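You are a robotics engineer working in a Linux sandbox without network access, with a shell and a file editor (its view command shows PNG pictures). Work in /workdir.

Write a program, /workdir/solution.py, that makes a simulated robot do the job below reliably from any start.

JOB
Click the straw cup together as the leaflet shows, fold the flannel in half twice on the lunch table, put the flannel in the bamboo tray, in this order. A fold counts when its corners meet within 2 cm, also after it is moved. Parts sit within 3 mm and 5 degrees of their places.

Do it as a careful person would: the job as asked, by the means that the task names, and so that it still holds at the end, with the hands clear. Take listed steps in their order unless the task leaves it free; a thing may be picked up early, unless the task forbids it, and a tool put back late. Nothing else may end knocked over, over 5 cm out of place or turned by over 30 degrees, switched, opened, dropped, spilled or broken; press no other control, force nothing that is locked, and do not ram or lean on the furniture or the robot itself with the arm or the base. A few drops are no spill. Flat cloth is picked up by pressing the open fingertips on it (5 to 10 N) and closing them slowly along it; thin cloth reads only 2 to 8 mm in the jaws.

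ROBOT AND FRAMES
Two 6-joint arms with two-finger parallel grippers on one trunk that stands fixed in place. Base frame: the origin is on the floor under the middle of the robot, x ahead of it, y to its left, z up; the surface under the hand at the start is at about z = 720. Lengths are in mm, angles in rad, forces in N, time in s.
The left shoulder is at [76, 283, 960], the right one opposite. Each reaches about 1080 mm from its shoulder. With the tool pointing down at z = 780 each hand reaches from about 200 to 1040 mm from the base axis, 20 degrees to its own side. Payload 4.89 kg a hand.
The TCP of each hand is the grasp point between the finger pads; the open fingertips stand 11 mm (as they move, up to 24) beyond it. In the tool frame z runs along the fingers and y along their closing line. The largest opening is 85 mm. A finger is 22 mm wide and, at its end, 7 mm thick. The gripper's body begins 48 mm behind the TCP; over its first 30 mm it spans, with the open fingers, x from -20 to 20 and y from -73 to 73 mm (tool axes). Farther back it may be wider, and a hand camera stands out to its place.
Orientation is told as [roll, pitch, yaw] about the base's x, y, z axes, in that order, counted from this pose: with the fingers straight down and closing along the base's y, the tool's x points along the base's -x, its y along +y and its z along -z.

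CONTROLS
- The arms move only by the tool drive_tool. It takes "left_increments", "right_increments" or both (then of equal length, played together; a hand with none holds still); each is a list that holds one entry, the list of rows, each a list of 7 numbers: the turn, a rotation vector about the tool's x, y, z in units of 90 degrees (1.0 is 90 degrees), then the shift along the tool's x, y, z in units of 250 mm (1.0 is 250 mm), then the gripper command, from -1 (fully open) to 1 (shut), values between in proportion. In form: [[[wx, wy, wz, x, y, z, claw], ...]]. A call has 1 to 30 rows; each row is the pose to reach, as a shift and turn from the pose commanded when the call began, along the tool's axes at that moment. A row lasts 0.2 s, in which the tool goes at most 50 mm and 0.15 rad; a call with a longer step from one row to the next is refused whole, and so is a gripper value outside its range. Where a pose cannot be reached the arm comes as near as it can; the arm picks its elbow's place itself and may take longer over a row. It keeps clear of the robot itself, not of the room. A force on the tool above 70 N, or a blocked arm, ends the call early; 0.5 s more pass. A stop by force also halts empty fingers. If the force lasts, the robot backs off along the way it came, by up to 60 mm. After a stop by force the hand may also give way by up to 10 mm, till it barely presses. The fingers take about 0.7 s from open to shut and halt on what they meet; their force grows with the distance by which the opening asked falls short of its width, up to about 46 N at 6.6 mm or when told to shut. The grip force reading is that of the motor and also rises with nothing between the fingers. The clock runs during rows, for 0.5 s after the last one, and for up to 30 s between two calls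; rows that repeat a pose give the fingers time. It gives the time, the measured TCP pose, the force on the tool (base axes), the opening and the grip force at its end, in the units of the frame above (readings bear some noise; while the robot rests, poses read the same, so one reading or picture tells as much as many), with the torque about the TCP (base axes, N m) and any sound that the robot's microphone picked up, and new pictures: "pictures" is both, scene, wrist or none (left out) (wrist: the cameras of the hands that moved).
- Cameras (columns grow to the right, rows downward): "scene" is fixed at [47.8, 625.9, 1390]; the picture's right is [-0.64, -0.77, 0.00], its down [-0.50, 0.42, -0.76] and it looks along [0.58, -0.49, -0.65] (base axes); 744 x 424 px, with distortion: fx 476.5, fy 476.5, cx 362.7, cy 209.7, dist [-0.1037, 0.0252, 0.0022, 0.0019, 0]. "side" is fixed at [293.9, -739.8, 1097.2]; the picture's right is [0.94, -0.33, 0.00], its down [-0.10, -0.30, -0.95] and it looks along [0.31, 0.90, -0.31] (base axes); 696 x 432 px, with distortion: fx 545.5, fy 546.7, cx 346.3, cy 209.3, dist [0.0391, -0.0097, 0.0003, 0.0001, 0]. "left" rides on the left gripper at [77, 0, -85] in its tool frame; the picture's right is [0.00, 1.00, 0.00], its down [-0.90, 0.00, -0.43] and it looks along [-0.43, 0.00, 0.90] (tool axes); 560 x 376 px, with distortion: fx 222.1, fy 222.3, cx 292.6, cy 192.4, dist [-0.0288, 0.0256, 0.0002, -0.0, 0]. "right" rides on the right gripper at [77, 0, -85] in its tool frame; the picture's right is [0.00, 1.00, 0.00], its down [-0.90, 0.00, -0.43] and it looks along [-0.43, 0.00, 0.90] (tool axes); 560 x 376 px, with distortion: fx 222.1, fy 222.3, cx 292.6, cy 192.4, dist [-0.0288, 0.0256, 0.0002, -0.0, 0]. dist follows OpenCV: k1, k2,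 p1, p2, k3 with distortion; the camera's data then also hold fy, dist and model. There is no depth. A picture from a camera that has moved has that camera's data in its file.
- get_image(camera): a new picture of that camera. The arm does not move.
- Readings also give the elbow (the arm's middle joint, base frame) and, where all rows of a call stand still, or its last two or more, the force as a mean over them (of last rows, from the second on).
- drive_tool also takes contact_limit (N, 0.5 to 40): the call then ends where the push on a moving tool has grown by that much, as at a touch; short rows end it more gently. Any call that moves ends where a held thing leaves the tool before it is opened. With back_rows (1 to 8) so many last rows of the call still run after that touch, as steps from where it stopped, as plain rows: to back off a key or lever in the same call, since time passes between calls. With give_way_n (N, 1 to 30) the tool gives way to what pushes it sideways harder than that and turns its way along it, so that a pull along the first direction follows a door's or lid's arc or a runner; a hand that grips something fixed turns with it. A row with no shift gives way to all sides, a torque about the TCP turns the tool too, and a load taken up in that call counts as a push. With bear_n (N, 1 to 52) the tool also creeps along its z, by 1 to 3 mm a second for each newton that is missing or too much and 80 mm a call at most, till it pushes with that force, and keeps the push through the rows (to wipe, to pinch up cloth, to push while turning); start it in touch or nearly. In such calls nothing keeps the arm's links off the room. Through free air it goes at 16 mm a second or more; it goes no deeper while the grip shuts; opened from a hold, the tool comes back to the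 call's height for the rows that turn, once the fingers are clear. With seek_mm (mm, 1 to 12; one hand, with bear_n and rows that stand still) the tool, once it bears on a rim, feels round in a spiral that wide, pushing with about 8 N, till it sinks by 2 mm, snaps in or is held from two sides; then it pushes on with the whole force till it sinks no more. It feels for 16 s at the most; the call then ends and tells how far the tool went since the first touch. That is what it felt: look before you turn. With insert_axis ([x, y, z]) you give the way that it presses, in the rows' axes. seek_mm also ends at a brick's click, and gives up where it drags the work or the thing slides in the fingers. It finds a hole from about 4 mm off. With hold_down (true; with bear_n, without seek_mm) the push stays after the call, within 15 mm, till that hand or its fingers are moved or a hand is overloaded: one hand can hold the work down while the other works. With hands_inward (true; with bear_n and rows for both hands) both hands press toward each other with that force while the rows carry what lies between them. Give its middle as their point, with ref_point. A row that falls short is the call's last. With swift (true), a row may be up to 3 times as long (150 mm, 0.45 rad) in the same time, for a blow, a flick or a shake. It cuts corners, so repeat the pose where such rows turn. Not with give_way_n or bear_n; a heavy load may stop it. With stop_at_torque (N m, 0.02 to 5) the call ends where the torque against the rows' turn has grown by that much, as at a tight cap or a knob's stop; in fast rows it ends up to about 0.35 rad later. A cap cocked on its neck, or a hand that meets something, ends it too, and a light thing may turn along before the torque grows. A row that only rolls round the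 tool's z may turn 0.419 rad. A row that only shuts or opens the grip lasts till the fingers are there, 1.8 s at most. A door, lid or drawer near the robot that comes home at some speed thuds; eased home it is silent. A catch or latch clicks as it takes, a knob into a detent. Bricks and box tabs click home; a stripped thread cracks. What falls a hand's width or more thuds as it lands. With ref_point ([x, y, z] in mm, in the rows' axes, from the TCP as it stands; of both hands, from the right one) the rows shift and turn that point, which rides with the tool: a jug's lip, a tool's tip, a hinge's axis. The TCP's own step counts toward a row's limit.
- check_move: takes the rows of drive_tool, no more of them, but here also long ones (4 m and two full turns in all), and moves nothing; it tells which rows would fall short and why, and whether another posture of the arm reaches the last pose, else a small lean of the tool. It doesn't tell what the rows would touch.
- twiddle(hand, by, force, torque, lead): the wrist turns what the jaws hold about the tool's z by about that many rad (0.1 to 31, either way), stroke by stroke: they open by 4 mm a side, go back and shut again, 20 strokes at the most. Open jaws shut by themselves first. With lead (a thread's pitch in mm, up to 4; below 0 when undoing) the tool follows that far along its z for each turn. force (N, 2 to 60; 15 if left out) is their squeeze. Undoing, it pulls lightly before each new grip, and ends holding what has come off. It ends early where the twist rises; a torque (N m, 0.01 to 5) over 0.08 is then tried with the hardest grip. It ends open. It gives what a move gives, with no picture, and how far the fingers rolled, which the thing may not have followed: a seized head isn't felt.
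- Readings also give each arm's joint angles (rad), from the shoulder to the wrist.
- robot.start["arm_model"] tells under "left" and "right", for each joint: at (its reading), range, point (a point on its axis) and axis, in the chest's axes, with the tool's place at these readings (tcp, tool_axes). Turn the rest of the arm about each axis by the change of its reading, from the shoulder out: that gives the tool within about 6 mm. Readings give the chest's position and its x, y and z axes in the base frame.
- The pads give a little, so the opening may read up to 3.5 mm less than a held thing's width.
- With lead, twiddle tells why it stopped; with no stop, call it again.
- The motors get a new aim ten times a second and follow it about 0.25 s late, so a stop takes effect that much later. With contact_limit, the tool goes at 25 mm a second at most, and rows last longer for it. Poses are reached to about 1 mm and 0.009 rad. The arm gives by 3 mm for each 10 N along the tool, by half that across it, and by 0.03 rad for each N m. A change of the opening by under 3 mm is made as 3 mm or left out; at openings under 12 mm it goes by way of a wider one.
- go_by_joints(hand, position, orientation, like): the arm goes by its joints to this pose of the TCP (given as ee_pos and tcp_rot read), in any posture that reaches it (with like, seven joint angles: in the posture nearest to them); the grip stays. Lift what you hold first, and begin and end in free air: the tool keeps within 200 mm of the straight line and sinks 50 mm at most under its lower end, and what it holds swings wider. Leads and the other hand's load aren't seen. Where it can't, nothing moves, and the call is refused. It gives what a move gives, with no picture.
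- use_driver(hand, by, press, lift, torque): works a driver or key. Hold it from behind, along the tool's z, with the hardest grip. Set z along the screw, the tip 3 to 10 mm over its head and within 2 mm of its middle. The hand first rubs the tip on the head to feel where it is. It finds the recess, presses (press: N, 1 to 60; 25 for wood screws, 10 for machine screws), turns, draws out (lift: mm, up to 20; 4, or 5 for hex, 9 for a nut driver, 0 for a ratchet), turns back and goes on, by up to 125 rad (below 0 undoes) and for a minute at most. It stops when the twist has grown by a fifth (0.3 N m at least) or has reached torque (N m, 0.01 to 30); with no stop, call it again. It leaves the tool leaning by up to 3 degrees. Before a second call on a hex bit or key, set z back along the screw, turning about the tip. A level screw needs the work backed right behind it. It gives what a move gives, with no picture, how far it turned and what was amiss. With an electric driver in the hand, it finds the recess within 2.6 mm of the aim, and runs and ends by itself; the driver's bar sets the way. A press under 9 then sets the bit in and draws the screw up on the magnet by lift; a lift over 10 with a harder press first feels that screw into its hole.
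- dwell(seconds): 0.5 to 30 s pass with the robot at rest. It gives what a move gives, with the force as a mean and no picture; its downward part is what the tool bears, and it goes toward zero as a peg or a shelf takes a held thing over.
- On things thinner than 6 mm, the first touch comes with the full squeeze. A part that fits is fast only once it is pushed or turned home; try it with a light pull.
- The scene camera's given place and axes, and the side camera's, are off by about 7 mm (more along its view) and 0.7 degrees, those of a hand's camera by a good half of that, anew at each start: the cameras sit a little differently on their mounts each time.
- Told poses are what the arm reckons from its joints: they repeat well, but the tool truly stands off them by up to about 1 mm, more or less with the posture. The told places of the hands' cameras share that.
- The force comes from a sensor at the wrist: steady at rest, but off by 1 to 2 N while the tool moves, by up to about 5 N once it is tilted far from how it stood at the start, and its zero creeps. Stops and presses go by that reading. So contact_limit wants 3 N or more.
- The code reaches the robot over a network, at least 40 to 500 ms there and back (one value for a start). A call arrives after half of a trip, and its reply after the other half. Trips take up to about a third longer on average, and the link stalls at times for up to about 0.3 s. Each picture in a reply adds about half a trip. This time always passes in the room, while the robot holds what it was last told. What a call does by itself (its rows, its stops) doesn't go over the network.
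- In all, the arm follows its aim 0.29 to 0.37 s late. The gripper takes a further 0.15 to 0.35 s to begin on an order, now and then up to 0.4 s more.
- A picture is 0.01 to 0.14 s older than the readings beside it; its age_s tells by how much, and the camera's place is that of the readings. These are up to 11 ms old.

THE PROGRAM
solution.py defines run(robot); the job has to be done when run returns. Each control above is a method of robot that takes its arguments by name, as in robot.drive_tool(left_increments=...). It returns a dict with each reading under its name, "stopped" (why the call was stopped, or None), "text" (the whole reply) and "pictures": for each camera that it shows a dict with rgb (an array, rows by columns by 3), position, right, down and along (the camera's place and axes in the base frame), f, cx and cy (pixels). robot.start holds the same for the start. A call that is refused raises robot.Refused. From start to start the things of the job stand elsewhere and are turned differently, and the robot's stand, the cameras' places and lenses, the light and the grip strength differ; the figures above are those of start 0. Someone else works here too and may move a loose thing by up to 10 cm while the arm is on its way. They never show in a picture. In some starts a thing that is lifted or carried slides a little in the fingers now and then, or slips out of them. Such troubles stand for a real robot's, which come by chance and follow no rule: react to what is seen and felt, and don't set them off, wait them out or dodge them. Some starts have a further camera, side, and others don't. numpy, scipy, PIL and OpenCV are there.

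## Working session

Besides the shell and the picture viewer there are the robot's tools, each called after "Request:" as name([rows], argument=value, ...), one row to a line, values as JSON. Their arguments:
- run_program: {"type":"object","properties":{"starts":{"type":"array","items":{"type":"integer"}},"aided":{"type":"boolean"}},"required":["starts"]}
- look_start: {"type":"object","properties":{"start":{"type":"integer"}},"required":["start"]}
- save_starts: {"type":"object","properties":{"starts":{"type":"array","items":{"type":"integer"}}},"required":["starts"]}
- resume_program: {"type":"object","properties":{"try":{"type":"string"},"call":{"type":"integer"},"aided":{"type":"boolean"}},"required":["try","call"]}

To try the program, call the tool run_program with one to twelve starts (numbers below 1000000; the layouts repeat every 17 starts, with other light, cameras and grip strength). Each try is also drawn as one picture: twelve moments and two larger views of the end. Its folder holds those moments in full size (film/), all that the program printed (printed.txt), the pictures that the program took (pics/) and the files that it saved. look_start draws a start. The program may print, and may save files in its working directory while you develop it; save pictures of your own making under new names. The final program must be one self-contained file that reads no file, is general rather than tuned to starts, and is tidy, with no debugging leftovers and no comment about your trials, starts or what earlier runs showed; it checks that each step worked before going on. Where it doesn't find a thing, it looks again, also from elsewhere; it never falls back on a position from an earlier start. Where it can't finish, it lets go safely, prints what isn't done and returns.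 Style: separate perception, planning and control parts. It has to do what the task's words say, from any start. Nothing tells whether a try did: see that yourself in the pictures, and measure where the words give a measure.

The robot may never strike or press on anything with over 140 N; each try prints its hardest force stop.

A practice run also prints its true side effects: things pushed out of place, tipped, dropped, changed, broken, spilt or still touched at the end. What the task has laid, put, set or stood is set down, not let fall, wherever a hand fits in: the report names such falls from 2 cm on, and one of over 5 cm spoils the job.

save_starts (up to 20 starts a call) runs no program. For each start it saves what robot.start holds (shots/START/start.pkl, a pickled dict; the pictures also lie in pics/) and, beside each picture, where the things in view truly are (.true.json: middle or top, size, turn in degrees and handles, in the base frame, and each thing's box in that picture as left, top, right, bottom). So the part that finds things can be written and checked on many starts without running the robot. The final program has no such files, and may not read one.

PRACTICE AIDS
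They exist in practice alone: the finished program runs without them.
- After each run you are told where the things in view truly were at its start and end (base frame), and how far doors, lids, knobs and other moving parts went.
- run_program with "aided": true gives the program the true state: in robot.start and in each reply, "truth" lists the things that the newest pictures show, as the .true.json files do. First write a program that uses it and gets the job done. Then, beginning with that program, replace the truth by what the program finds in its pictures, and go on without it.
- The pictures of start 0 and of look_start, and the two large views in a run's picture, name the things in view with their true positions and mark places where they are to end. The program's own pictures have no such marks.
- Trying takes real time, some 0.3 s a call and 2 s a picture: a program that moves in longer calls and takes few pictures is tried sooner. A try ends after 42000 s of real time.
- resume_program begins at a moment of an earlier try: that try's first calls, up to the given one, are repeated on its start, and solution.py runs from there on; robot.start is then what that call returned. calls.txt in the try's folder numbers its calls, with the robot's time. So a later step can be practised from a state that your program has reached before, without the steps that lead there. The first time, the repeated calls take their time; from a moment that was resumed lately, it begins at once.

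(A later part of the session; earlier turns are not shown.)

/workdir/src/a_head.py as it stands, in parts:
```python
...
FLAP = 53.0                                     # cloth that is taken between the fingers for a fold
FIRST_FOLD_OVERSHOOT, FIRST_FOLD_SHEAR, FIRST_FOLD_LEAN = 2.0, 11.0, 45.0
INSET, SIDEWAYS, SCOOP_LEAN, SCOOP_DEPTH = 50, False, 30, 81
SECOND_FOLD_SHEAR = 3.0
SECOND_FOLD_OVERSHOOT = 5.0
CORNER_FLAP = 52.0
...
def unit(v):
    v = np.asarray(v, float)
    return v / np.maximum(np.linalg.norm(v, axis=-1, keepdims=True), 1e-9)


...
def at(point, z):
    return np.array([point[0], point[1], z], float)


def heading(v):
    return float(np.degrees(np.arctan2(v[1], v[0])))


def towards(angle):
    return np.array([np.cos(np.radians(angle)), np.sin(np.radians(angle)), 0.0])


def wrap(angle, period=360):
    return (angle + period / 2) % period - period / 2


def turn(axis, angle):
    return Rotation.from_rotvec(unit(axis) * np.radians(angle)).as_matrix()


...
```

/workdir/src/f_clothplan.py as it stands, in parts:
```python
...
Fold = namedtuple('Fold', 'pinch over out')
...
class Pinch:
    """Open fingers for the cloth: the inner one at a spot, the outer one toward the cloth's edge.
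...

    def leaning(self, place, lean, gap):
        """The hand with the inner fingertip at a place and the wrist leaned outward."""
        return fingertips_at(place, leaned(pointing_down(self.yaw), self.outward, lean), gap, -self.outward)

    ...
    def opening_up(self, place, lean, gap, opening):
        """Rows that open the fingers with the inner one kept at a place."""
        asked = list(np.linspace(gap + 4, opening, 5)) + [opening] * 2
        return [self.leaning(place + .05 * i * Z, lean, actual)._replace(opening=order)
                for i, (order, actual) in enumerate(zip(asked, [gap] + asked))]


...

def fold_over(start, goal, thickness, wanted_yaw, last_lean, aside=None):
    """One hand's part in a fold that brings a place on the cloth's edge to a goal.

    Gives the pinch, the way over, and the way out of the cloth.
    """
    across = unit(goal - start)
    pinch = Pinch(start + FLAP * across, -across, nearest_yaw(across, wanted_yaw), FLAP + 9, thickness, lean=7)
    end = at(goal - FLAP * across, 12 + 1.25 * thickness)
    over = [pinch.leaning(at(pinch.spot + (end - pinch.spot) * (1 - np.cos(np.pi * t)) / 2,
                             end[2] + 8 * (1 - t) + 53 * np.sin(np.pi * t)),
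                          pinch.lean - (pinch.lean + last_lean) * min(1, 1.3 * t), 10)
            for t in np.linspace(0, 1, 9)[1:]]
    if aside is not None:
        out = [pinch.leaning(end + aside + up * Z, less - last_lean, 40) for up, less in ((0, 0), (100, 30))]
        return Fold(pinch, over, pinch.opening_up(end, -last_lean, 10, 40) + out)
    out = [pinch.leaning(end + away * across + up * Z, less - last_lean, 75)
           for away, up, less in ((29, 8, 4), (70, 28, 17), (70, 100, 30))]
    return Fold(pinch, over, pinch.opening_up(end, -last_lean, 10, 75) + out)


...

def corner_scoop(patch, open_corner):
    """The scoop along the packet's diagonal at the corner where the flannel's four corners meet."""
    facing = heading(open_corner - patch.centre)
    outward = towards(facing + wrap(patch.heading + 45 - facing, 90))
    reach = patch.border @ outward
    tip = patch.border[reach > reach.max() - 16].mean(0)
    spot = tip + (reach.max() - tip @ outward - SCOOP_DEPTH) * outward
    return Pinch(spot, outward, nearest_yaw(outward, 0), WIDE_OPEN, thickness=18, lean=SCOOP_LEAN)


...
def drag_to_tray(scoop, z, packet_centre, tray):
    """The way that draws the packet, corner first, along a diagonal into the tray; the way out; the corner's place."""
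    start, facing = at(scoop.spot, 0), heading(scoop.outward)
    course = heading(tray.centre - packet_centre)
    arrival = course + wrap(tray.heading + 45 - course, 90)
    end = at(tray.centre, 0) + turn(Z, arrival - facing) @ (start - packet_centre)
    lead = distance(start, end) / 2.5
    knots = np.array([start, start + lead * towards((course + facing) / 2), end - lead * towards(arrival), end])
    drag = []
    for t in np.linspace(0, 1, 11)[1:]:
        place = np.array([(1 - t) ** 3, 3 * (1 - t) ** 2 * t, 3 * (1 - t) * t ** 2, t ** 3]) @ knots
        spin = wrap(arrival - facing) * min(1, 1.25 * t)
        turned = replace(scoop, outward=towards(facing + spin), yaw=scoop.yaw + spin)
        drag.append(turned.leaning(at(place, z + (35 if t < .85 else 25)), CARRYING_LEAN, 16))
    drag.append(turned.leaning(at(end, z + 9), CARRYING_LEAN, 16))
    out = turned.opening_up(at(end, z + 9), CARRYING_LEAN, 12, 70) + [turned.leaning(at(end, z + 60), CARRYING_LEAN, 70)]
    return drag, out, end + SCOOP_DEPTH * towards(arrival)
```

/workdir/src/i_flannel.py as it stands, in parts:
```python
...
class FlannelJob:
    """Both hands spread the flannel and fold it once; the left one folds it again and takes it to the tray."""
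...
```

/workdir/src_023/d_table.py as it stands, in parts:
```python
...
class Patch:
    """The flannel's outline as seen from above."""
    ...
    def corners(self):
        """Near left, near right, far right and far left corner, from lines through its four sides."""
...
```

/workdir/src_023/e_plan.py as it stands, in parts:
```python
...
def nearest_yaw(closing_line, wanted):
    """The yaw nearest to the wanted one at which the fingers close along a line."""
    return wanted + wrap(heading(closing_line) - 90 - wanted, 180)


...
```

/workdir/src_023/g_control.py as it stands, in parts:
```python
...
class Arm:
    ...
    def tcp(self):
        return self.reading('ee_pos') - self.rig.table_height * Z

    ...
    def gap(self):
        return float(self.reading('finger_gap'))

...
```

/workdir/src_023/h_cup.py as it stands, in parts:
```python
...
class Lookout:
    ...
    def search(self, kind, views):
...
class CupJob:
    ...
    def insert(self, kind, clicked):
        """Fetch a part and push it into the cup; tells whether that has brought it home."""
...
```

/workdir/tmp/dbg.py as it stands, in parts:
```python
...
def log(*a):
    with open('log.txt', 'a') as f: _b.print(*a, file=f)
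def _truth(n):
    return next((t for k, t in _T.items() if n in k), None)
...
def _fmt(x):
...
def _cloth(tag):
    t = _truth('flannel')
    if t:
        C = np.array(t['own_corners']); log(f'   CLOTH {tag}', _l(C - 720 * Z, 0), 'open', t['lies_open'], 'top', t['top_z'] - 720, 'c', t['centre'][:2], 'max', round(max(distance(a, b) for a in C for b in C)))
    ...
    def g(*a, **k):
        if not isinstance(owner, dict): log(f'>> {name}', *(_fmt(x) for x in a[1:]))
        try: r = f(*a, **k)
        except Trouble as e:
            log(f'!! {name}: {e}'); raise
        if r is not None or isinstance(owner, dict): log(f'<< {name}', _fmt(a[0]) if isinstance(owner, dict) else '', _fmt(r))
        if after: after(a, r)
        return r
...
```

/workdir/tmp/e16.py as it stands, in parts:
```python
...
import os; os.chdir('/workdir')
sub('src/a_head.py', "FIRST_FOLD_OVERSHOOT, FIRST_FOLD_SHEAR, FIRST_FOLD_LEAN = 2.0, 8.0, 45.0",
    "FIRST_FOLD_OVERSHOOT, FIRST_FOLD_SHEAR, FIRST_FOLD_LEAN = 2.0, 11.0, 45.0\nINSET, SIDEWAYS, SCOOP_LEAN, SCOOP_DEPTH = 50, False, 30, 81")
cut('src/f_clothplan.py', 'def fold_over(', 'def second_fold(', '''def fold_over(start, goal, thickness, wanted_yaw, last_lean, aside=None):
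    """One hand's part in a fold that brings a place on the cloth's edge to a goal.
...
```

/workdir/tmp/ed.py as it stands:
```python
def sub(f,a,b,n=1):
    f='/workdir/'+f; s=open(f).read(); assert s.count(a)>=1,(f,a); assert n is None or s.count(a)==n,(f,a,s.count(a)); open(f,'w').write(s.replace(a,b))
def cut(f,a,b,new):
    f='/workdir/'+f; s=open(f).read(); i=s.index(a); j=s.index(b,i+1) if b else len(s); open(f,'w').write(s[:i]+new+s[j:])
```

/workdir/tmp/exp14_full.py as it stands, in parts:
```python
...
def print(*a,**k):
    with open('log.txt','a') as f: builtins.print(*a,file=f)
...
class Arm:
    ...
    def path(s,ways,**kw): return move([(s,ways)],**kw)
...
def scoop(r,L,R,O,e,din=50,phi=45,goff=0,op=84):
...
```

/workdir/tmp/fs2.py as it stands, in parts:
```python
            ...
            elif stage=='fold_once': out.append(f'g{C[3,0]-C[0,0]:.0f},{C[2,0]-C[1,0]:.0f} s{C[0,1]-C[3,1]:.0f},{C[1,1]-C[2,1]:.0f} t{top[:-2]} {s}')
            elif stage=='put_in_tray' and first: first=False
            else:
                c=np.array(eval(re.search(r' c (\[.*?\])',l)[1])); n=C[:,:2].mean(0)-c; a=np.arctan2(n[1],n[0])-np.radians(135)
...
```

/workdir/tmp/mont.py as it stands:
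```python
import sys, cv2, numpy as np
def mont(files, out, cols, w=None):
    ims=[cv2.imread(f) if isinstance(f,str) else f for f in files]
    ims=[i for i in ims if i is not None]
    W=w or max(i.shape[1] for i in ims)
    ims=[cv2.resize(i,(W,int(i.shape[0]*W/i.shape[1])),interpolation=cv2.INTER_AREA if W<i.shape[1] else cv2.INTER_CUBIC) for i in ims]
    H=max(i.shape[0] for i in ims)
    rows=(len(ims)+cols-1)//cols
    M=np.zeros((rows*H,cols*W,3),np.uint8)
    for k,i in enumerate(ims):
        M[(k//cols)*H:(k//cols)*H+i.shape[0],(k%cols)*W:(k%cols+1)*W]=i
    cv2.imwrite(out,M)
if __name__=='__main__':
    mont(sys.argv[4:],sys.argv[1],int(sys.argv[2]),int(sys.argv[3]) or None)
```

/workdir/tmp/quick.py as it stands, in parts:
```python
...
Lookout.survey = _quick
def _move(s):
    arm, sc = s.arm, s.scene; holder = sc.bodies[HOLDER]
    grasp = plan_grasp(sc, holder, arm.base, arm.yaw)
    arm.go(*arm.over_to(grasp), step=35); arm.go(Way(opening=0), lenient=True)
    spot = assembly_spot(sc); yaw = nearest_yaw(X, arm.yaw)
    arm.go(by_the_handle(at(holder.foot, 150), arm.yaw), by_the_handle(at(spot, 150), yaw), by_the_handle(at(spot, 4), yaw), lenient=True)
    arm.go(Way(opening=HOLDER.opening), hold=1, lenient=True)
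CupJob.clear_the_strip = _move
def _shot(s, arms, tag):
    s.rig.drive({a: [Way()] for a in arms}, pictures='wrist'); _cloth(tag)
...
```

```bash
cd /workdir; cat > tmp/fs5.py <<'E'
import sys,glob,re,numpy as np
get=lambda l: np.array(eval(re.search(r'\[\[.*?\]\]',l)[0]))
f=lambda v: str(np.round(v).astype(int).tolist()).replace(' ','')
for b in sys.argv[1:]:
  for d in sorted(glob.glob(f'/workdir/runs/{b}_start*')):
    L=open(d+'/log.txt').read().split('\n'); stage=None; tcp={}; gap={}; print(d[-12:],re.sub(r"[{}' ]","",L[0]))
    for l in L:
        m=re.match(r'>> (spread|fold_once|fold_again|put_in_tray)',l)
        if m:
            stage=m[1]
            if stage=='fold_once':
                c0=C.mean(0); idx=[int(np.argmax((C-c0)@v)) for v in ([-1,1,0],[-1,-1,0],[1,-1,0],[1,1,0])]
            if stage!='spread': C0=C[idx]
        m=re.match(r'   [\d.]+ ([lr]) n.*?> (\[.*?\]).* g([\d.]+)/',l)
        if m: tcp[m[1]]=np.array(eval(m[2])); gap[m[1]]=m[3]
        if l.startswith('   CLOTH'):
            C=get(l); tag=l.split()[1]
            if stage=='fold_once':
                D=C[idx]
                if tag!='seen': ref=dict(tcp)
                if tag=='over': over=dict(tcp)
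                if tag in('opened','seen'): ref=over
                print(f'   1 {tag:7s} near {f((D-C0)[:2,:2]):20s} L {f(D[3]-ref["l"]*[1,1,0]):14s} g{gap["l"]:5s} R {f(D[2]-ref["r"]*[1,1,0]):14s} g{gap["r"]}')
            if stage=='fold_again':
                D=C[idx]; ref=tcp['l']
                if tag=='over': over=ref
                if tag in('opened','seen'): ref=over
                print(f'   2 {tag:7s} left {f((D-C0)[[0,3],:2]):20s} 3rd {f(D[2]-ref*[1,1,0]):14s} top {f(D[1]-ref*[1,1,0]):14s} g{gap["l"]}')
E
python3 tmp/fs5.py 024
```

```text
024_start100 VAR15INSET:50,SIDEWAYS:True,SCOOP_LEAN:30
   1 held    near [[14,5],[5,0]]       L [12,28,36]     g5.5   R [-19,-28,31]   g4.3
   1 half    near [[14,5],[5,0]]       L [12,30,94]     g5.5   R [-11,-24,76]   g3.9
   1 over    near [[14,5],[5,0]]       L [12,30,42]     g5.5   R [-9,-25,20]    g3.9
   1 opened  near [[14,5],[5,0]]       L [-18,32,46]    g40.6  R [-24,-35,34]   g40.2
   1 seen    near [[14,5],[5,0]]       L [-27,46,9]     g84.6  R [-28,-49,8]    g85.0
   2 held    left [[-2,-7],[-3,-7]]    3rd [-45,-20,38]   top [-35,-24,27]   g9.8
   2 half    left [[-2,-7],[-3,-7]]    3rd [-50,-14,99]   top [-40,-31,99]   g9.8
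   2 over    left [[-2,-7],[-3,-6]]    3rd [-49,-7,49]    top [-40,-25,51]   g9.8
   2 opened  left [[-1,1],[-2,2]]      3rd [-44,25,29]    top [-46,15,32]    g75.7
   2 seen    left [[-1,1],[-2,2]]      3rd [-53,30,17]    top [-54,17,22]    g85.0
024_start101 VAR16INSET:34,SIDEWAYS:True,SCOOP_LEAN:15
   1 held    near [[8,-1],[8,-1]]      L [2,27,19]      g5.2   R [1,-34,16]     g4.4
   1 half    near [[8,-1],[8,-1]]      L [15,26,77]     g4.7   R [14,-34,77]    g3.9
   1 over    near [[8,-1],[7,-1]]      L [17,26,25]     g4.7   R [18,-34,28]    g3.9
   1 opened  near [[8,-1],[7,-1]]      L [-9,21,51]     g40.3  R [-16,-30,48]   g40.3
   1 seen    near [[8,-1],[7,-1]]      L [-27,30,11]    g85.3  R [-30,-35,14]   g84.8
   2 held    left [[-3,-7],[-3,-7]]    3rd [-46,12,58]    top [-25,-15,16]   g6.8
   2 half    left [[-3,-7],[-3,-7]]    3rd [-38,29,84]    top [-28,-27,92]   g6.8
   2 over    left [[-3,-6],[-3,-6]]    3rd [-46,20,26]    top [-29,-28,43]   g6.5
   2 opened  left [[-2,1],[-3,1]]      3rd [-44,26,24]    top [-40,14,46]    g75.7
   2 seen    left [[-3,1],[-3,1]]      3rd [-51,28,11]    top [-42,22,29]    g85.3
/024_start85 VAR0INSET:50,SIDEWAYS:False,SCOOP_LEAN:30
   1 held    near [[10,2],[3,1]]       L [18,34,31]     g6.9   R [13,-26,25]    g4.5
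   1 half    near [[10,2],[3,1]]       L [18,36,97]     g6.3   R [18,-27,92]    g3.9
   1 over    near [[10,2],[3,1]]       L [17,34,47]     g6.3   R [18,-27,41]    g3.9
   1 opened  near [[7,2],[-3,1]]       L [45,48,22]     g74.7  R [54,-34,15]    g75.6
   1 seen    near [[7,2],[-3,1]]       L [14,48,38]     g85.2  R [12,-43,17]    g85.2
   2 held    left [[-2,-6],[2,-6]]     3rd [1,1,52]       top [-35,-17,22]   g8.1
   2 half    left [[-2,-6],[2,-6]]     3rd [1,6,97]       top [-32,-33,91]   g8.1
   2 over    left [[-2,-6],[9,1]]      3rd [0,5,40]       top [-32,-33,44]   g8.1
   2 opened  left [[0,2],[17,1]]       3rd [2,6,41]       top [-44,4,52]     g74.7
   2 seen    left [[-1,2],[14,7]]      3rd [-7,22,23]     top [-50,11,20]    g84.9
/024_start86 VAR1INSET:34,SIDEWAYS:False,SCOOP_LEAN:15
   1 held    near [[9,2],[5,2]]        L [1,27,25]      g4.4   R [15,-35,24]    g4.4
   1 half    near [[9,2],[6,2]]        L [10,26,82]     g4.4   R [17,-39,85]    g4.4
   1 over    near [[9,2],[6,2]]        L [12,26,30]     g4.4   R [16,-40,31]    g4.4
   1 opened  near [[6,2],[5,2]]        L [2,13,63]      g74.8  R [-15,-29,44]   g75.5
   1 seen    near [[6,2],[5,2]]        L [-37,26,14]    g85.3  R [-29,-35,7]    g85.3
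   2 held    left [[-2,-9],[-1,-8]]    3rd [-50,-14,40]   top [-40,-19,24]   g8.5
   2 half    left [[-2,-9],[-1,-8]]    3rd [-51,-12,99]   top [-39,-25,100]  g7.5
   2 over    left [[-2,-8],[-2,-7]]    3rd [-51,-9,47]    top [-38,-22,51]   g7.5
   2 opened  left [[-2,-8],[-2,-7]]    3rd [-48,22,28]    top [-47,8,31]     g75.5
   2 seen    left [[-2,-8],[-2,-7]]    3rd [-52,25,17]    top [-53,10,24]    g85.3
/024_start88 VAR3INSET:50,SIDEWAYS:True,SCOOP_LEAN:30
   1 held    near [[12,2],[6,0]]       L [11,29,43]     g6.4   R [11,-32,21]    g4.4
   1 half    near [[12,2],[6,0]]       L [8,28,102]     g4.8   R [16,-36,84]    g4.0
   1 over    near [[11,2],[6,0]]       L [4,29,48]      g4.8   R [16,-37,31]    g4.0
   1 opened  near [[11,2],[6,0]]       L [-19,29,39]    g40.0  R [10,-38,46]    g40.4
   1 seen    near [[11,2],[6,0]]       L [-27,53,7]     g85.2  R [-32,-39,11]   g85.2
   2 held    left [[-2,-7],[-3,-7]]    3rd [-47,3,44]     top [-24,-14,14]   g6.8
   2 half    left [[-2,-7],[-3,-7]]    3rd [-44,13,89]    top [-24,-29,90]   g6.4
   2 over    left [[-2,-7],[-3,-7]]    3rd [-44,13,29]    top [-25,-28,41]   g6.4
   2 opened  left [[-2,3],[-2,4]]      3rd [-42,21,25]    top [-30,12,47]    g74.8
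   2 seen    left [[-2,3],[-2,4]]      3rd [-50,22,15]    top [-35,21,28]    g84.8
/024_start90 VAR5INSET:34,SIDEWAYS:True,SCOOP_LEAN:15
/024_start91 VAR6INSET:50,SIDEWAYS:False,SCOOP_LEAN:15
   1 held    near [[13,3],[5,1]]       L [14,23,33]     g4.3   R [22,-41,14]    g4.3
   1 half    near [[13,3],[5,1]]       L [15,22,95]     g4.1   R [20,-49,78]    g4.1
   1 over    near [[13,3],[5,1]]       L [14,22,44]     g4.1   R [18,-50,25]    g4.1
   1 opened  near [[7,2],[-2,1]]       L [-4,24,55]     g75.2  R [-22,-44,39]   g75.2
   1 seen    near [[7,3],[-2,1]]       L [-33,34,9]     g85.3  R [-38,-46,13]   g85.3
   2 held    left [[-2,-9],[-2,-8]]    3rd [-50,-6,48]    top [-27,-31,20]   g9.9
   2 half    left [[-2,-9],[-2,-8]]    3rd [-35,24,83]    top [-34,-41,100]  g8.0
   2 over    left [[-2,-8],[-2,-6]]    3rd [-37,19,22]    top [-33,-35,55]   g8.0
   2 opened  left [[-2,-1],[-1,3]]     3rd [-36,24,16]    top [-47,14,33]    g75.2
   2 seen    left [[-2,-1],[-2,3]]     3rd [-52,27,13]    top [-55,17,23]    g85.3
/024_start93 VAR8INSET:34,SIDEWAYS:False,SCOOP_LEAN:30
   1 held    near [[7,2],[4,2]]        L [1,24,21]      g4.8   R [26,-33,11]    g4.8
   1 half    near [[7,1],[7,0]]        L [13,23,78]     g4.4   R [41,-26,97]    g4.4
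   1 over    near [[7,1],[6,1]]        L [15,23,27]     g4.4   R [28,-48,39]    g4.4
   1 opened  near [[4,2],[3,1]]        L [-8,5,53]      g75.5  R [8,-44,48]     g74.7
   1 seen    near [[3,2],[3,1]]        L [-33,16,11]    g85.1  R [-22,-50,11]   g85.1
   2 held    left [[-3,-9],[-2,-9]]    3rd [-40,-8,39]    top [-30,8,37]     g6.7
   2 half    left [[-3,-9],[-2,-9]]    3rd [-30,-2,106]   top [-40,-21,77]   g5.5
   2 over    left [[-3,-9],[-2,-9]]    3rd [-30,1,51]     top [-37,-30,25]   g5.5
   2 opened  left [[-2,2],[-1,2]]      3rd [-35,25,27]    top [-31,-4,29]    g75.5
   2 seen    left [[-2,2],[-2,2]]      3rd [-45,29,14]    top [-39,4,20]     g85.1
/024_start96 VAR11INSET:50,SIDEWAYS:True,SCOOP_LEAN:15
   1 held    near [[6,-3],[8,-3]]      L [14,19,39]     g4.0   R [8,-44,23]     g4.4
   1 half    near [[5,-3],[8,-3]]      L [11,19,101]    g4.0   R [13,-48,84]    g4.4
   1 over    near [[5,-2],[8,-3]]      L [10,20,49]     g4.0   R [15,-47,33]    g4.4
   1 opened  near [[5,-2],[8,-3]]      L [-15,30,49]    g40.3  R [-19,-43,37]   g39.7
   1 seen    near [[5,-2],[8,-3]]      L [-30,40,8]     g84.8  R [-23,-56,12]   g84.8
   2 held    left [[-4,-9],[-4,-9]]    3rd [-35,-11,54]   top [-29,-17,19]   g13.2
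   2 half    left [[-4,-9],[-4,-9]]    3rd [-34,13,96]    top [-32,-31,91]   g13.2
   2 over    left [[-4,-9],[-4,-9]]    3rd [-35,12,37]    top [-32,-31,43]   g13.2
   2 opened  left [[-3,-2],[-3,-1]]    3rd [-37,21,25]    top [-39,5,40]     g75.6
   2 seen    left [[-3,-2],[-3,0]]     3rd [-44,24,14]    top [-42,13,27]    g85.3
/024_start97 VAR12INSET:34,SIDEWAYS:True,SCOOP_LEAN:30
   1 held    near [[6,1],[3,0]]        L [2,22,18]      g7.7   R [5,-25,21]     g4.5
   1 half    near [[6,1],[3,0]]        L [16,21,77]     g7.0   R [13,-25,84]    g4.5
   1 over    near [[6,1],[3,0]]        L [19,21,25]     g7.0   R [13,-24,33]    g4.5
   1 opened  near [[6,1],[3,0]]        L [51,20,15]     g40.0  R [18,-30,47]    g39.7
   1 seen    near [[6,1],[3,0]]        L [42,26,18]     g85.1  R [26,-37,16]    g85.1
   2 held    left [[-4,-8],[-2,-8]]    3rd [0,1,56]       top [-36,-22,22]   g10.9
   2 half    left [[-4,-8],[-4,-8]]    3rd [1,10,103]     top [-37,-32,97]   g10.2
   2 over    left [[-4,-8],[-6,-6]]    3rd [1,14,43]      top [-35,-30,50]   g9.9
   2 opened  left [[-3,-1],[-5,0]]     3rd [4,15,44]      top [-46,2,45]     g75.2
   2 seen    left [[-4,0],[-6,3]]      3rd [0,32,18]      top [-46,12,14]    g85.1
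/024_start98 VAR13INSET:50,SIDEWAYS:False,SCOOP_LEAN:30
   1 held    near [[11,1],[3,0]]       L [15,22,19]     g4.9   R [18,-48,18]    g4.5
   1 half    near [[11,1],[3,0]]       L [23,22,85]     g3.8   R [14,-55,82]    g4.5
   1 over    near [[11,1],[3,0]]       L [24,23,35]     g3.8   R [16,-55,33]    g3.8
   1 opened  near [[3,0],[2,0]]        L [27,29,50]     g75.2  R [9,-55,48]     g75.6
   1 seen    near [[3,0],[2,0]]        L [-30,36,8]     g85.0  R [-34,-51,13]   g85.0
   2 held    left [[-1,-7],[-1,-7]]    3rd [-47,-22,41]   top [-41,-30,7]    g7.7
   2 half    left [[-1,-7],[-1,-7]]    3rd [-54,-7,93]    top [-37,-56,77]   g7.3
   2 over    left [[-1,-7],[-1,-6]]    3rd [-53,-6,42]    top [-35,-58,40]   g6.6
   2 opened  left [[-2,2],[-1,3]]      3rd [-43,34,28]    top [-45,-52,51]   g75.2
   2 seen    left [[-2,2],[-1,4]]      3rd [-53,36,5]     top [-54,34,12]    g85.0
/024_start99 VAR14INSET:34,SIDEWAYS:False,SCOOP_LEAN:15
   1 held    near [[10,2],[6,1]]       L [0,22,25]      g4.5   R [9,-34,29]     g4.0
   1 half    near [[10,2],[6,1]]       L [9,22,82]      g4.5   R [11,-34,91]    g4.0
   1 over    near [[10,2],[6,1]]       L [11,21,30]     g4.5   R [10,-35,39]    g4.0
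   1 opened  near [[6,1],[1,2]]        L [2,14,62]      g75.5  R [-16,-32,52]   g75.2
   1 seen    near [[5,1],[1,2]]        L [-36,29,13]    g85.1  R [-46,-34,10]   g85.1
   2 held    left [[0,-6],[-1,-6]]     3rd [-40,-15,54]   top [-26,-1,17]    g8.3
   2 half    left [[0,-6],[-1,-6]]     3rd [-42,1,113]    top [-26,-21,81]   g7.7
   2 over    left [[0,-6],[-1,-5]]     3rd [-41,6,56]     top [-26,-24,30]   g7.7
   2 opened  left [[0,3],[-1,3]]       3rd [-37,34,29]    top [-31,2,58]     g75.2
   2 seen    left [[0,3],[-1,3]]       3rd [-47,38,14]    top [-36,18,36]    g85.1
```

```bash
cd /workdir; grep -h REAL runs/024*/log.txt | tr '\n' ' '; ls runs/024_start85/pics/*.png | tail -22 | xargs -n1 basename | tr '\n' ' '; python3 - <<'E'
import sys,glob,cv2; sys.path.insert(0,'tmp')
from mont import mont
ims=[]
for s in (85,91,97):
    for side in ('left','right'):
        fs=sorted(glob.glob(f'runs/024_start{s}/pics/*_{side}.png'))
        both=[f for f in fs if int(f.split('/')[-1][:3])>30 and glob.glob(f.replace(side,'right' if side=='left' else 'left'))]
        for f in both[:4]: ims.append(cv2.imread(f)[90:376,110:470])
mont(ims,'tmp/m.png',8,240)
E
```

```text
REAL 1817 REAL 1768 REAL 1932 REAL 1829 REAL 1885 REAL 5396 REAL 1873 REAL 3071 REAL 1834 REAL 1983 REAL 2488 REAL 1994 011_left.png 018_left.png 019_left.png 049_right.png 064_left.png 064_right.png 065_left.png 065_right.png 067_left.png 067_right.png 068_left.png 068_right.png 072_right.png 084_left.png 085_left.png 086_left.png 087_left.png 091_right.png 094_left.png 103_left.png 107_left.png 109_left.png 
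```

View /workdir/tmp/m.png

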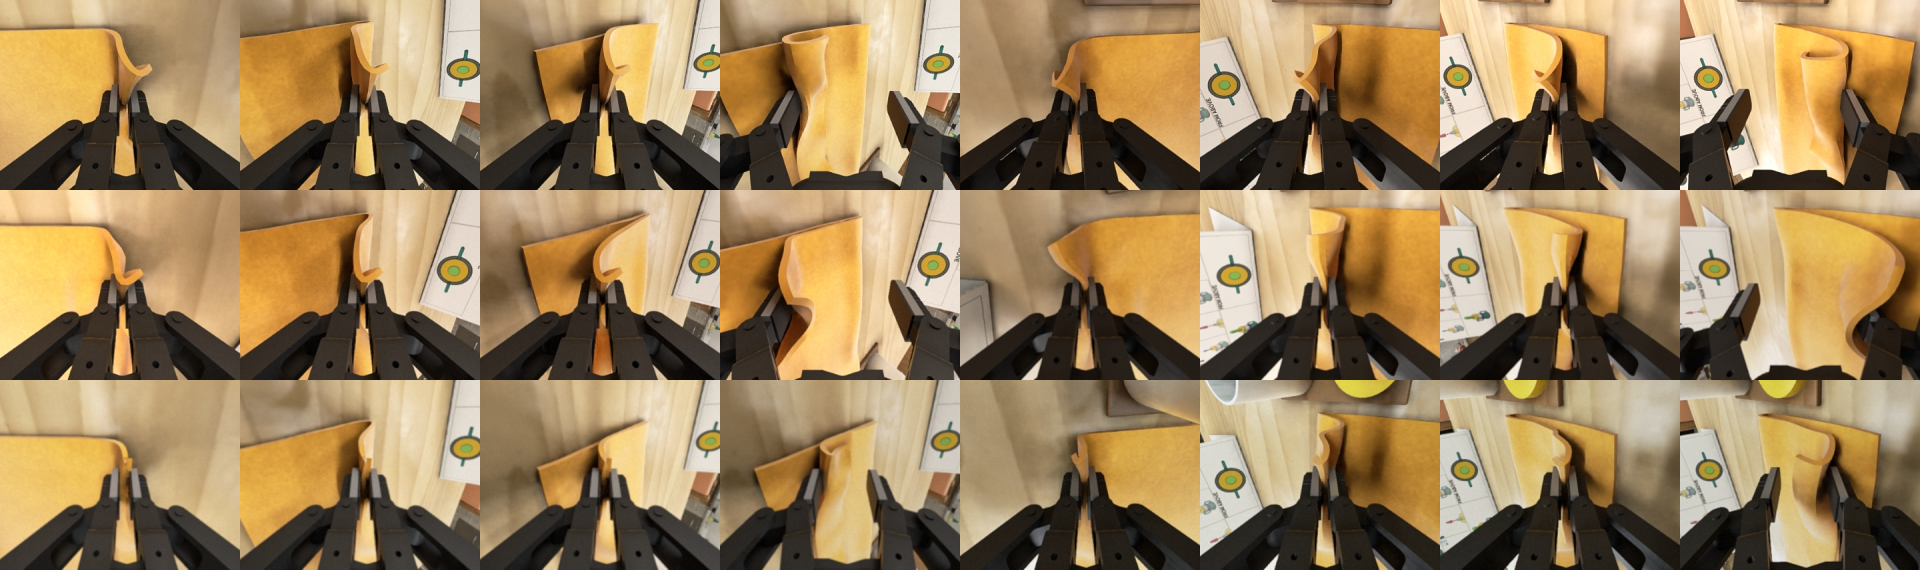

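```bash
cd /workdir; python3 tmp/mont.py tmp/m.png 2 900 runs/024_start85/pics/06[478]_left.png runs/024_start85/pics/072_right.png; ls runs | cut -d_ -f1 | uniq -c | tr '\n' ' '; wc -l tmp/exp*.py; sed -n 1,70p tmp/exp12.py | cut -c1-200
```

```text
      1 002       1 003       4 004       8 005      12 006       1 007      12 008      12 009      12 010      12 011      12 012      12 013      12 014       1 015       3 016      10 017      12 018       4 019      12 020      12 021       1 022      12 023      12 024    63 tmp/exp10.py
   59 tmp/exp11.py
   48 tmp/exp12.py
   73 tmp/exp13.py
   71 tmp/exp14.py
  591 tmp/exp14_full.py
   95 tmp/exp7.py
   51 tmp/exp8.py
   76 tmp/exp9.py
   92 tmp/explib.py
 1219 total
def fold1F(r,L,R,O,th,inset=36,op=76,drag=200):
    C=corners(r); near,far=order(C)
    e=unit(C[near[0]]-C[near[1]]); g=np.array([e[1],-e[0]])
    J=[(A,C[a]+unit(C[b]-C[a])*144-sg*e*inset,yawR(yaw_for(g,-90*sg))) for A,a,b,sg in zip((L,R),near,far,(1,-1))]
    r,zt=grab(J,op,727,force=10,rows=6,lag=1,pics='none')
    print('TRY1',((corners(r)-C)@g).round(),[r[h+'_finger_gap'] for h in('left','right')],np.round(zt,1))
    arms=[L,R]; end=O+[-295,-45]; d=-g; mid=np.mean([A.p[:2] for A in arms],0); off={A:A.p[:2]-mid for A in arms}; Rs={A:A.R for A in arms}
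    zend=750 if th<50 else 763
    W=[(-drag,865,0),(-drag+5,842,0),(-drag+65,814,.2),(-drag+120,785,.6),(-30,zend+3,1),(0,zend,1)]
    def way(A,s,z,k):
        Rk=tilt(Rs[A],d,th*k); return (np.r_[end+off[A]+d*s,z]-Rk[:,2]*24,Rk)
    r=move([(A,[(np.r_[A.p[:2],860],)]+[way(A,*w) for w in W]) for A in arms],step=25,pictures='wrist',tag='fold1'); tp(r,'flannel')
    move([(A,[(None,None,36),(A.p+[0,0,1],),(A.p+[0,0,2],),(A.p+[0,0,3],),(A.p-A.R[:,2]*45+[0,0,5],),(A.p-A.R[:,2]*45+[0,0,70],Rs[A])]) for A in arms],tag='release')
    r=move([(A,[([*(O+p),930],yawR(0,15),85)]) for A,p in((L,[-170,135]),(R,[-200,-175]))],pictures='both'); tp(r,'flannel')
    C=corners(r); print('FOLD1',th,inset,[(round(float((C[a]-C[b])@g)),round(float((C[a]-C[b])@e))) for a,b in zip(far,near)],truth(r,'flannel')['top_z'],truth(r,'flannel')['lies_open'],round(time.tim
    return r
def stroke(r,L,e,z,s0,ln,goff=22):
    """closed fingers, s0 from the spine towards the corners"""
    g=np.array([e[1],-e[0]]); C=corners(r); m=np.array(truth(r,'flannel')['centre'][:2])
    a=m+e*(68-s0)+g*((C.mean(0)-m)@g-goff); b=a-e*ln; y=yaw_for(e,0)
    L.path([([*a,800],yawR(y),0)],tag='pre')
    r=L.path([([*a,z+24],),([*a,z+24],),([*b,z+24],),([*b,z+24],),([*b,810],)],step=10,pictures='wrist',tag='stroke'); tp(r,'flannel')
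    D=corners(r)-C; print('STROKE z',z,'s0',s0,'len',ln,'e',(D@e).round(),'g',(D@g).round(),truth(r,'flannel')['top_z'])
    return r
def scoop2(r,L,R,O,e,din=45,phi=30,goff=0,op=84,back=0,zlow=719.5):
    g=np.array([e[1],-e[0]]); m=np.array(truth(r,'flannel')['centre'][:2]); C=corners(r); rel(r,'BEFORE',e,g,1)
    T=truth(r,'bamboo') or truth(L.go(L.p+[0,100,130],pictures='both'),'bamboo'); tc=np.array(T['centre'][:2])
    y=yaw_for(e,0); R0_=yawR(y); s=np.sign(R0_[:2,1]@e); Q=m+e*(68-din)+g*goff
    def pose(k,zi):
        a=min(phi,np.degrees(np.arcsin(min(1,(zi-zlow)/(k+7))))); Rk=tilt(R0_,e,a); return fpose([*Q,zi],Rk,-s,k),Rk
    p,Rk=pose(op,739); L.path([(p+[0,0,80],Rk,op),(p+[0,0,79],),(p+[0,0,78],),(p+[0,0,25],)],tag='above')
    L.go(p-[0,0,8],step=4,contact_limit=4,tag='touch'); zi=(L.m-Rk[:,1]*s*op/2+Rk[:,2]*tip(op))[2]-1.5
    gs=[74,64,54,46,38,32,26,20,14,0,0]; gz=[op]+gs[:8]+[16,16]
    r=L.path([(*pose(k,zi),q) for q,k in zip(gs,gz)],hold=1,tag='close')
    r=L.go(L.p+[0,0,25],step=10,tag='lift',pictures='wrist'); tp(r,'flannel'); print('SCOOP',din,phi,round(zi,1),r['left_finger_gap'],((corners(r)-C)@e).round())
    ds=[np.array([np.cos(t),np.sin(t)]) for t in np.radians(T['yaw']+90*np.arange(4))]; d=max(ds,key=lambda d:d@unit(tc-Q))
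    Rr=R0_.T@L.R; p0=Q; p1=tc+d*(72-din)+np.array([d[1],-d[0]])*goff; D=np.linalg.norm(p1-p0); ways=[]
    for t in np.linspace(0,1,11)[1:]:
        P=(1-t)**3*p0+3*(1-t)**2*t*(p0+e*D/3)+3*(1-t)*t*t*(p1-d*D/2.5)+t**3*p1
        v=(1-t)**2*e*D/3+2*(1-t)*t*(p1-d*D/2.5-p0-e*D/3)+t*t*d*D/2.5
        Rk=tilt(yawR(yaw_for(v,0))@Rr,unit(v),-back*min(1,2*t)); ways.append((fpose([*P,zi+(35 if t<.85 else 25)],Rk,-s,16),Rk))
    E=np.r_[p1,zi+11]; ways.append((fpose(E,Rk,-s,16),))
    r=L.path(ways,step=22,pictures='wrist',tag='tray'); tp(r,'flannel'); rel(r,'HELDT',d,np.array([d[1],-d[0]]),1)
    low=L.p+Rk[:,1]*s*8+Rk[:,2]*tip(16); gs=[14,28,40,50,50,50]; gz=[16,16,28,40,50,50]
    if phi-back<20: r=L.path([(None,None,50),(L.p+[0,0,1],),(L.p+[0,0,2],),(L.p+[0,0,3],),(L.p+[0,0,60],),([*tc,930],yawR(0,10),85)],step=20,pictures='both',tag='release')
    else: r=L.path([(fpose(low+[0,0,.05*i],Rk,s,k),None,q) for i,(q,k) in enumerate(zip(gs,gz))]+[(fpose(low+e3(d)*18+[0,0,12],Rk,s,50),),(fpose(low+e3(d)*40+[0,0,60],Rk,s,50),),([*tc,930],yawR(0,10),
    tp(r,'flannel')
    rel(r,f'TRAY din {din} phi {phi} back {back} goff {goff}',d,np.array([d[1],-d[0]]),1); print('   at',((np.array(truth(r,'flannel')['centre'][:2])-tc)@np.array([d,[d[1],-d[0]]]).T).round(),np.array
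```

View /workdir/tmp/m.png

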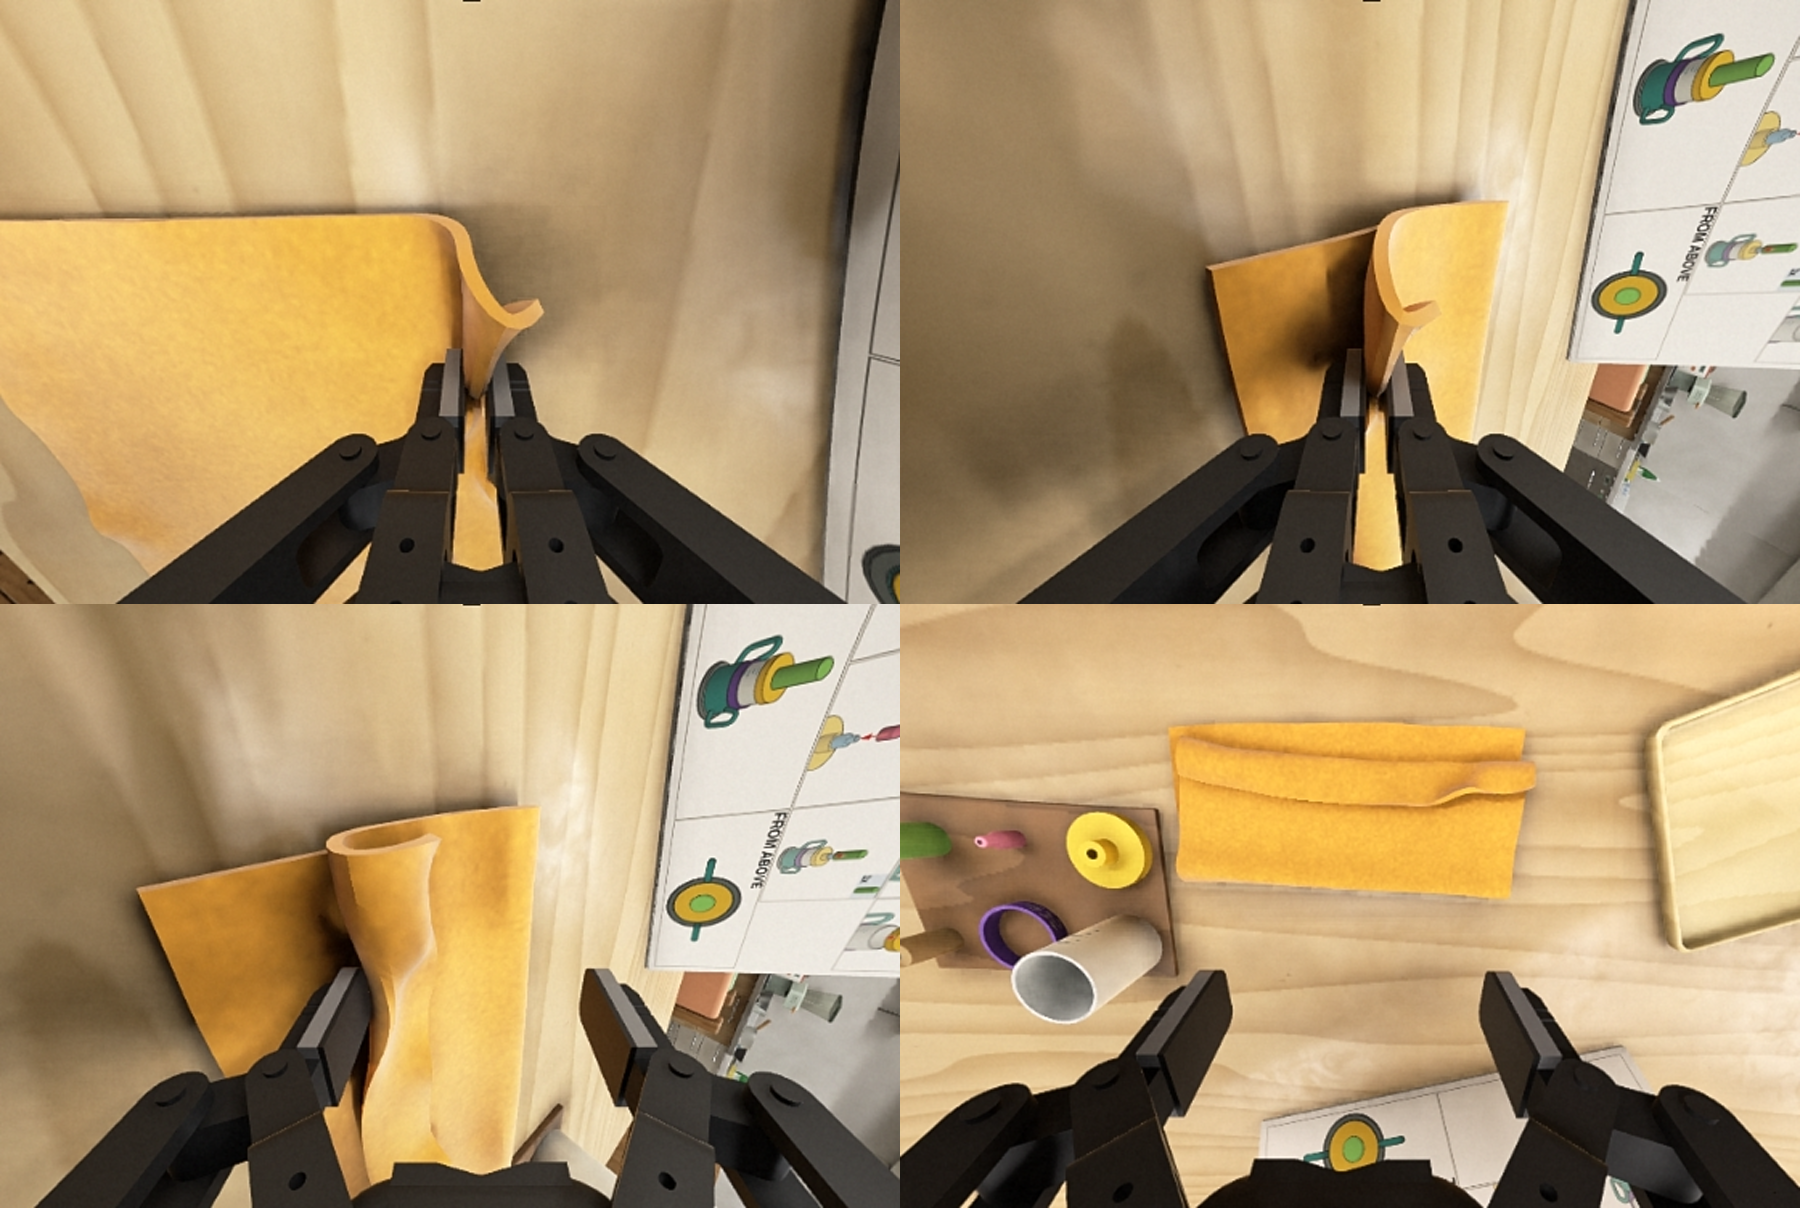

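```bash
cd /workdir; cat > tmp/e17.py <<'E'
from ed import *
import os; os.chdir('/workdir')
sub('src/a_head.py', "INSET, SIDEWAYS, SCOOP_LEAN, SCOOP_DEPTH = 50, False, 30, 81", "INSET, SLANT, FLAP1, SIDE2, SCOOP_LEAN, SCOOP_DEPTH = 0, 45, 52, False, 15, 81")
cut('src/f_clothplan.py', 'def fold_over(', 'def corner_scoop(', '''def fold_over(start, goal, flap, slant, thickness, wanted_yaw, last_lean, aside=None):
    """One hand's part in a fold that brings a place on the cloth's edge to a goal.

    Gives the pinch, the way over, and the way out of the cloth.
    """
    outward, onward = towards(heading(start - goal) + slant), towards(heading(goal - start) - slant)
    pinch = Pinch(start - flap * outward, outward, nearest_yaw(outward, wanted_yaw), flap + 14, thickness, lean=7)
    end = at(goal - flap * onward, 14 + 1.4 * thickness)
    over = [pinch.turned(-2 * slant * t).leaning(
        at(pinch.spot + (end - pinch.spot) * (1 - np.cos(np.pi * t)) / 2, end[2] + 8 * (1 - t) + 53 * np.sin(np.pi * t)),
        pinch.lean - (pinch.lean + last_lean) * min(1, 1.3 * t), 10) for t in np.linspace(0, 1, 9)[1:]]
    last = pinch.turned(-2 * slant)
    if aside is not None:
        out = [last.leaning(end + aside + up * Z, less - last_lean, 42) for up, less in ((0, 0), (100, 30))]
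    else:
        out = [last.leaning(end + away * onward + up * Z, less - last_lean, 42)
               for away, up, less in ((29, 3, 0), (65, 14, 10), (70, 100, 30))]
    return Fold(pinch, over, last.opening_up(end, -last_lean, 10, 42) + out)


def first_fold(corners, side):
    """For the left (side 1) or the right (-1) hand: the far hem goes onto the near one."""
    near_left, near_right, far_right, far_left = corners
    near, far = (near_left, far_left) if side > 0 else (near_right, far_right)
    leftward = unit(near_left - near_right)
    beyond = FIRST_FOLD_OVERSHOOT - side * (FIRST_FOLD_SHEAR - 3) * .7
    goal = near + beyond * unit(near - far) + FIRST_FOLD_SHEAR * leftward
    inset = -side * INSET * leftward
    return fold_over(far + inset, goal + inset, FLAP1, side * SLANT, 4, -70 * side, 60 if SLANT else 45,
                     None if SLANT else side * (INSET + 22) * leftward)


def second_fold(corners):
    """The strip's right end goes onto its left end."""
    near_left, near_right, _, _ = corners
    leftward = unit(near_left - near_right)
    ahead = np.cross(leftward, Z)
    goal = near_left + SECOND_FOLD_OVERSHOOT * leftward - SECOND_FOLD_SHEAR * ahead
    return fold_over(near_right + 50 * ahead, goal + 50 * ahead, FLAP, 0, 8, 0, 60, -75 * ahead if SIDE2 else None)


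''')
sub('src/f_clothplan.py', '''    def leaning(self, place, lean, gap):''', '''    def turned(self, angle):
        return replace(self, outward=turn(Z, angle) @ self.outward, yaw=self.yaw + angle)

    def leaning(self, place, lean, gap):''')
sub('src/f_clothplan.py', '''        spin = wrap(arrival - facing) * min(1, 1.25 * t)
        turned = replace(scoop, outward=towards(facing + spin), yaw=scoop.yaw + spin)
''', '''        turned = scoop.turned(wrap(arrival - facing) * min(1, 1.25 * t))
''')
sub('src/a_head.py', "SECOND_FOLD_OVERSHOOT = 5.0", "SECOND_FOLD_OVERSHOOT = 0.0")
sub('src/a_head.py', "FIRST_FOLD_LEAN = 2.0, 11.0, 45.0", "FIRST_FOLD_LEAN = 0.0, 11.0, 45.0")
cut('tmp/quick.py', 'def _move(s):', 'def _shot(', '''_obs = FlannelJob.observe
def _obs2(s, arm, *a, **k):
    p = _obs(s, arm, *a, **k)
    if arm is s.right and not arm.camera.mount.any() and p.area > .93 * 292 ** 2:
        e = at(p.corners().mean(0) - np.mean(_truth('flannel')['own_corners'], 0) - [-1.5, .5, 0], 0)
        arm.camera.mount[:3] = -e @ np.column_stack([s.rig.pictures['right'][n] for n in ('right', 'down', 'along')])
        p = s.patch = Patch(p.border - e, True); log('<< observe ', _fmt(p)); _cloth('seen')
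    return p
FlannelJob.observe = _obs2
''')
sub('tmp/fs2.py', "            elif stage=='put_in_tray' and first: first=False\n", "            elif stage=='put_in_tray' and first and int(sys.argv[1])<24: first=False\n")
E
cd tmp; python3 e17.py; cd ..
cat > tmp/var.py <<'E'
_ORDER = [0,1,2,3,5,6,11,12,13,14,15,16]
_CAP = 320
def _variant(k):
    i = _ORDER.index(k) if k in _ORDER else 0
    A, B, C, D = (0, 45, 52), (0, 45, 40), (40, 0, 41), (40, 0, 31)
    V = dict(zip(('INSET', 'SLANT', 'FLAP1'), [C, B, A, D, A, C, B, A, B, D, C, A][i]), SIDE2=k in (1, 3, 5, 6, 11, 16))
    globals().update(V); log('VAR', k, V)
E
python3 tmp/build.py dbg && python3 tmp/mock.py 3 | tail -5; grep -A22 '>> fold_once' /tmp/log.txt | cut -c1-150 | tail -9; python3 tmp/build.py dbg nocup var quick
```

```text
2021 lines
3 time 449 calls 185 pics 53 {'holder': [545.0, -478.0, 7.0], 'mouthpiece': [545.0, -478.0, 120.0], 'cover': [545.0, -478.0, 90.0]}
   354.4 r n12 [850.7, -119.9, -17.5] > [850.6, -119.8, -8.5] y48 l9 F[0.0, 0.0, 0.0] g66.0/0.2 3.5 touch 
<< feel_heights  (-8.04, -32.00)
   357.6 l n12 [807.1, 119.9, 11.3] > [807.2, 119.9, 11.3] y-44 l7 F[0.0, 0.0, 0.0] g5.0/0.0  
   357.6 r n12 [831.0, -102.1, 11.3] > [831.0, -102.2, 11.3] y48 l7 F[0.0, 0.0, 0.0] g5.0/0.2  
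   358.8 l n2 [807.1, 119.9, 26.3] > [807.2, 119.9, 26.3] y-44 l7 F[0.0, 0.0, 0.0] g5.0/0.0  
   358.8 r n2 [831.0, -102.1, 26.3] > [831.0, -102.2, 26.3] y48 l7 F[0.0, 0.0, 0.0] g5.0/0.2  
<< pinch  -8.04
   364.0 l n22 [577.6, 121.9, 35.9] > [577.6, 121.9, 35.9] y-134 l60 F[0.0, 0.0, 0.0] g5.0/0.0  
   364.0 r n22 [600.7, -120.6, 35.9] > [600.7, -120.6, 35.9] y138 l60 F[0.0, 0.0, 0.0] g5.0/0.2  
2075 lines
```

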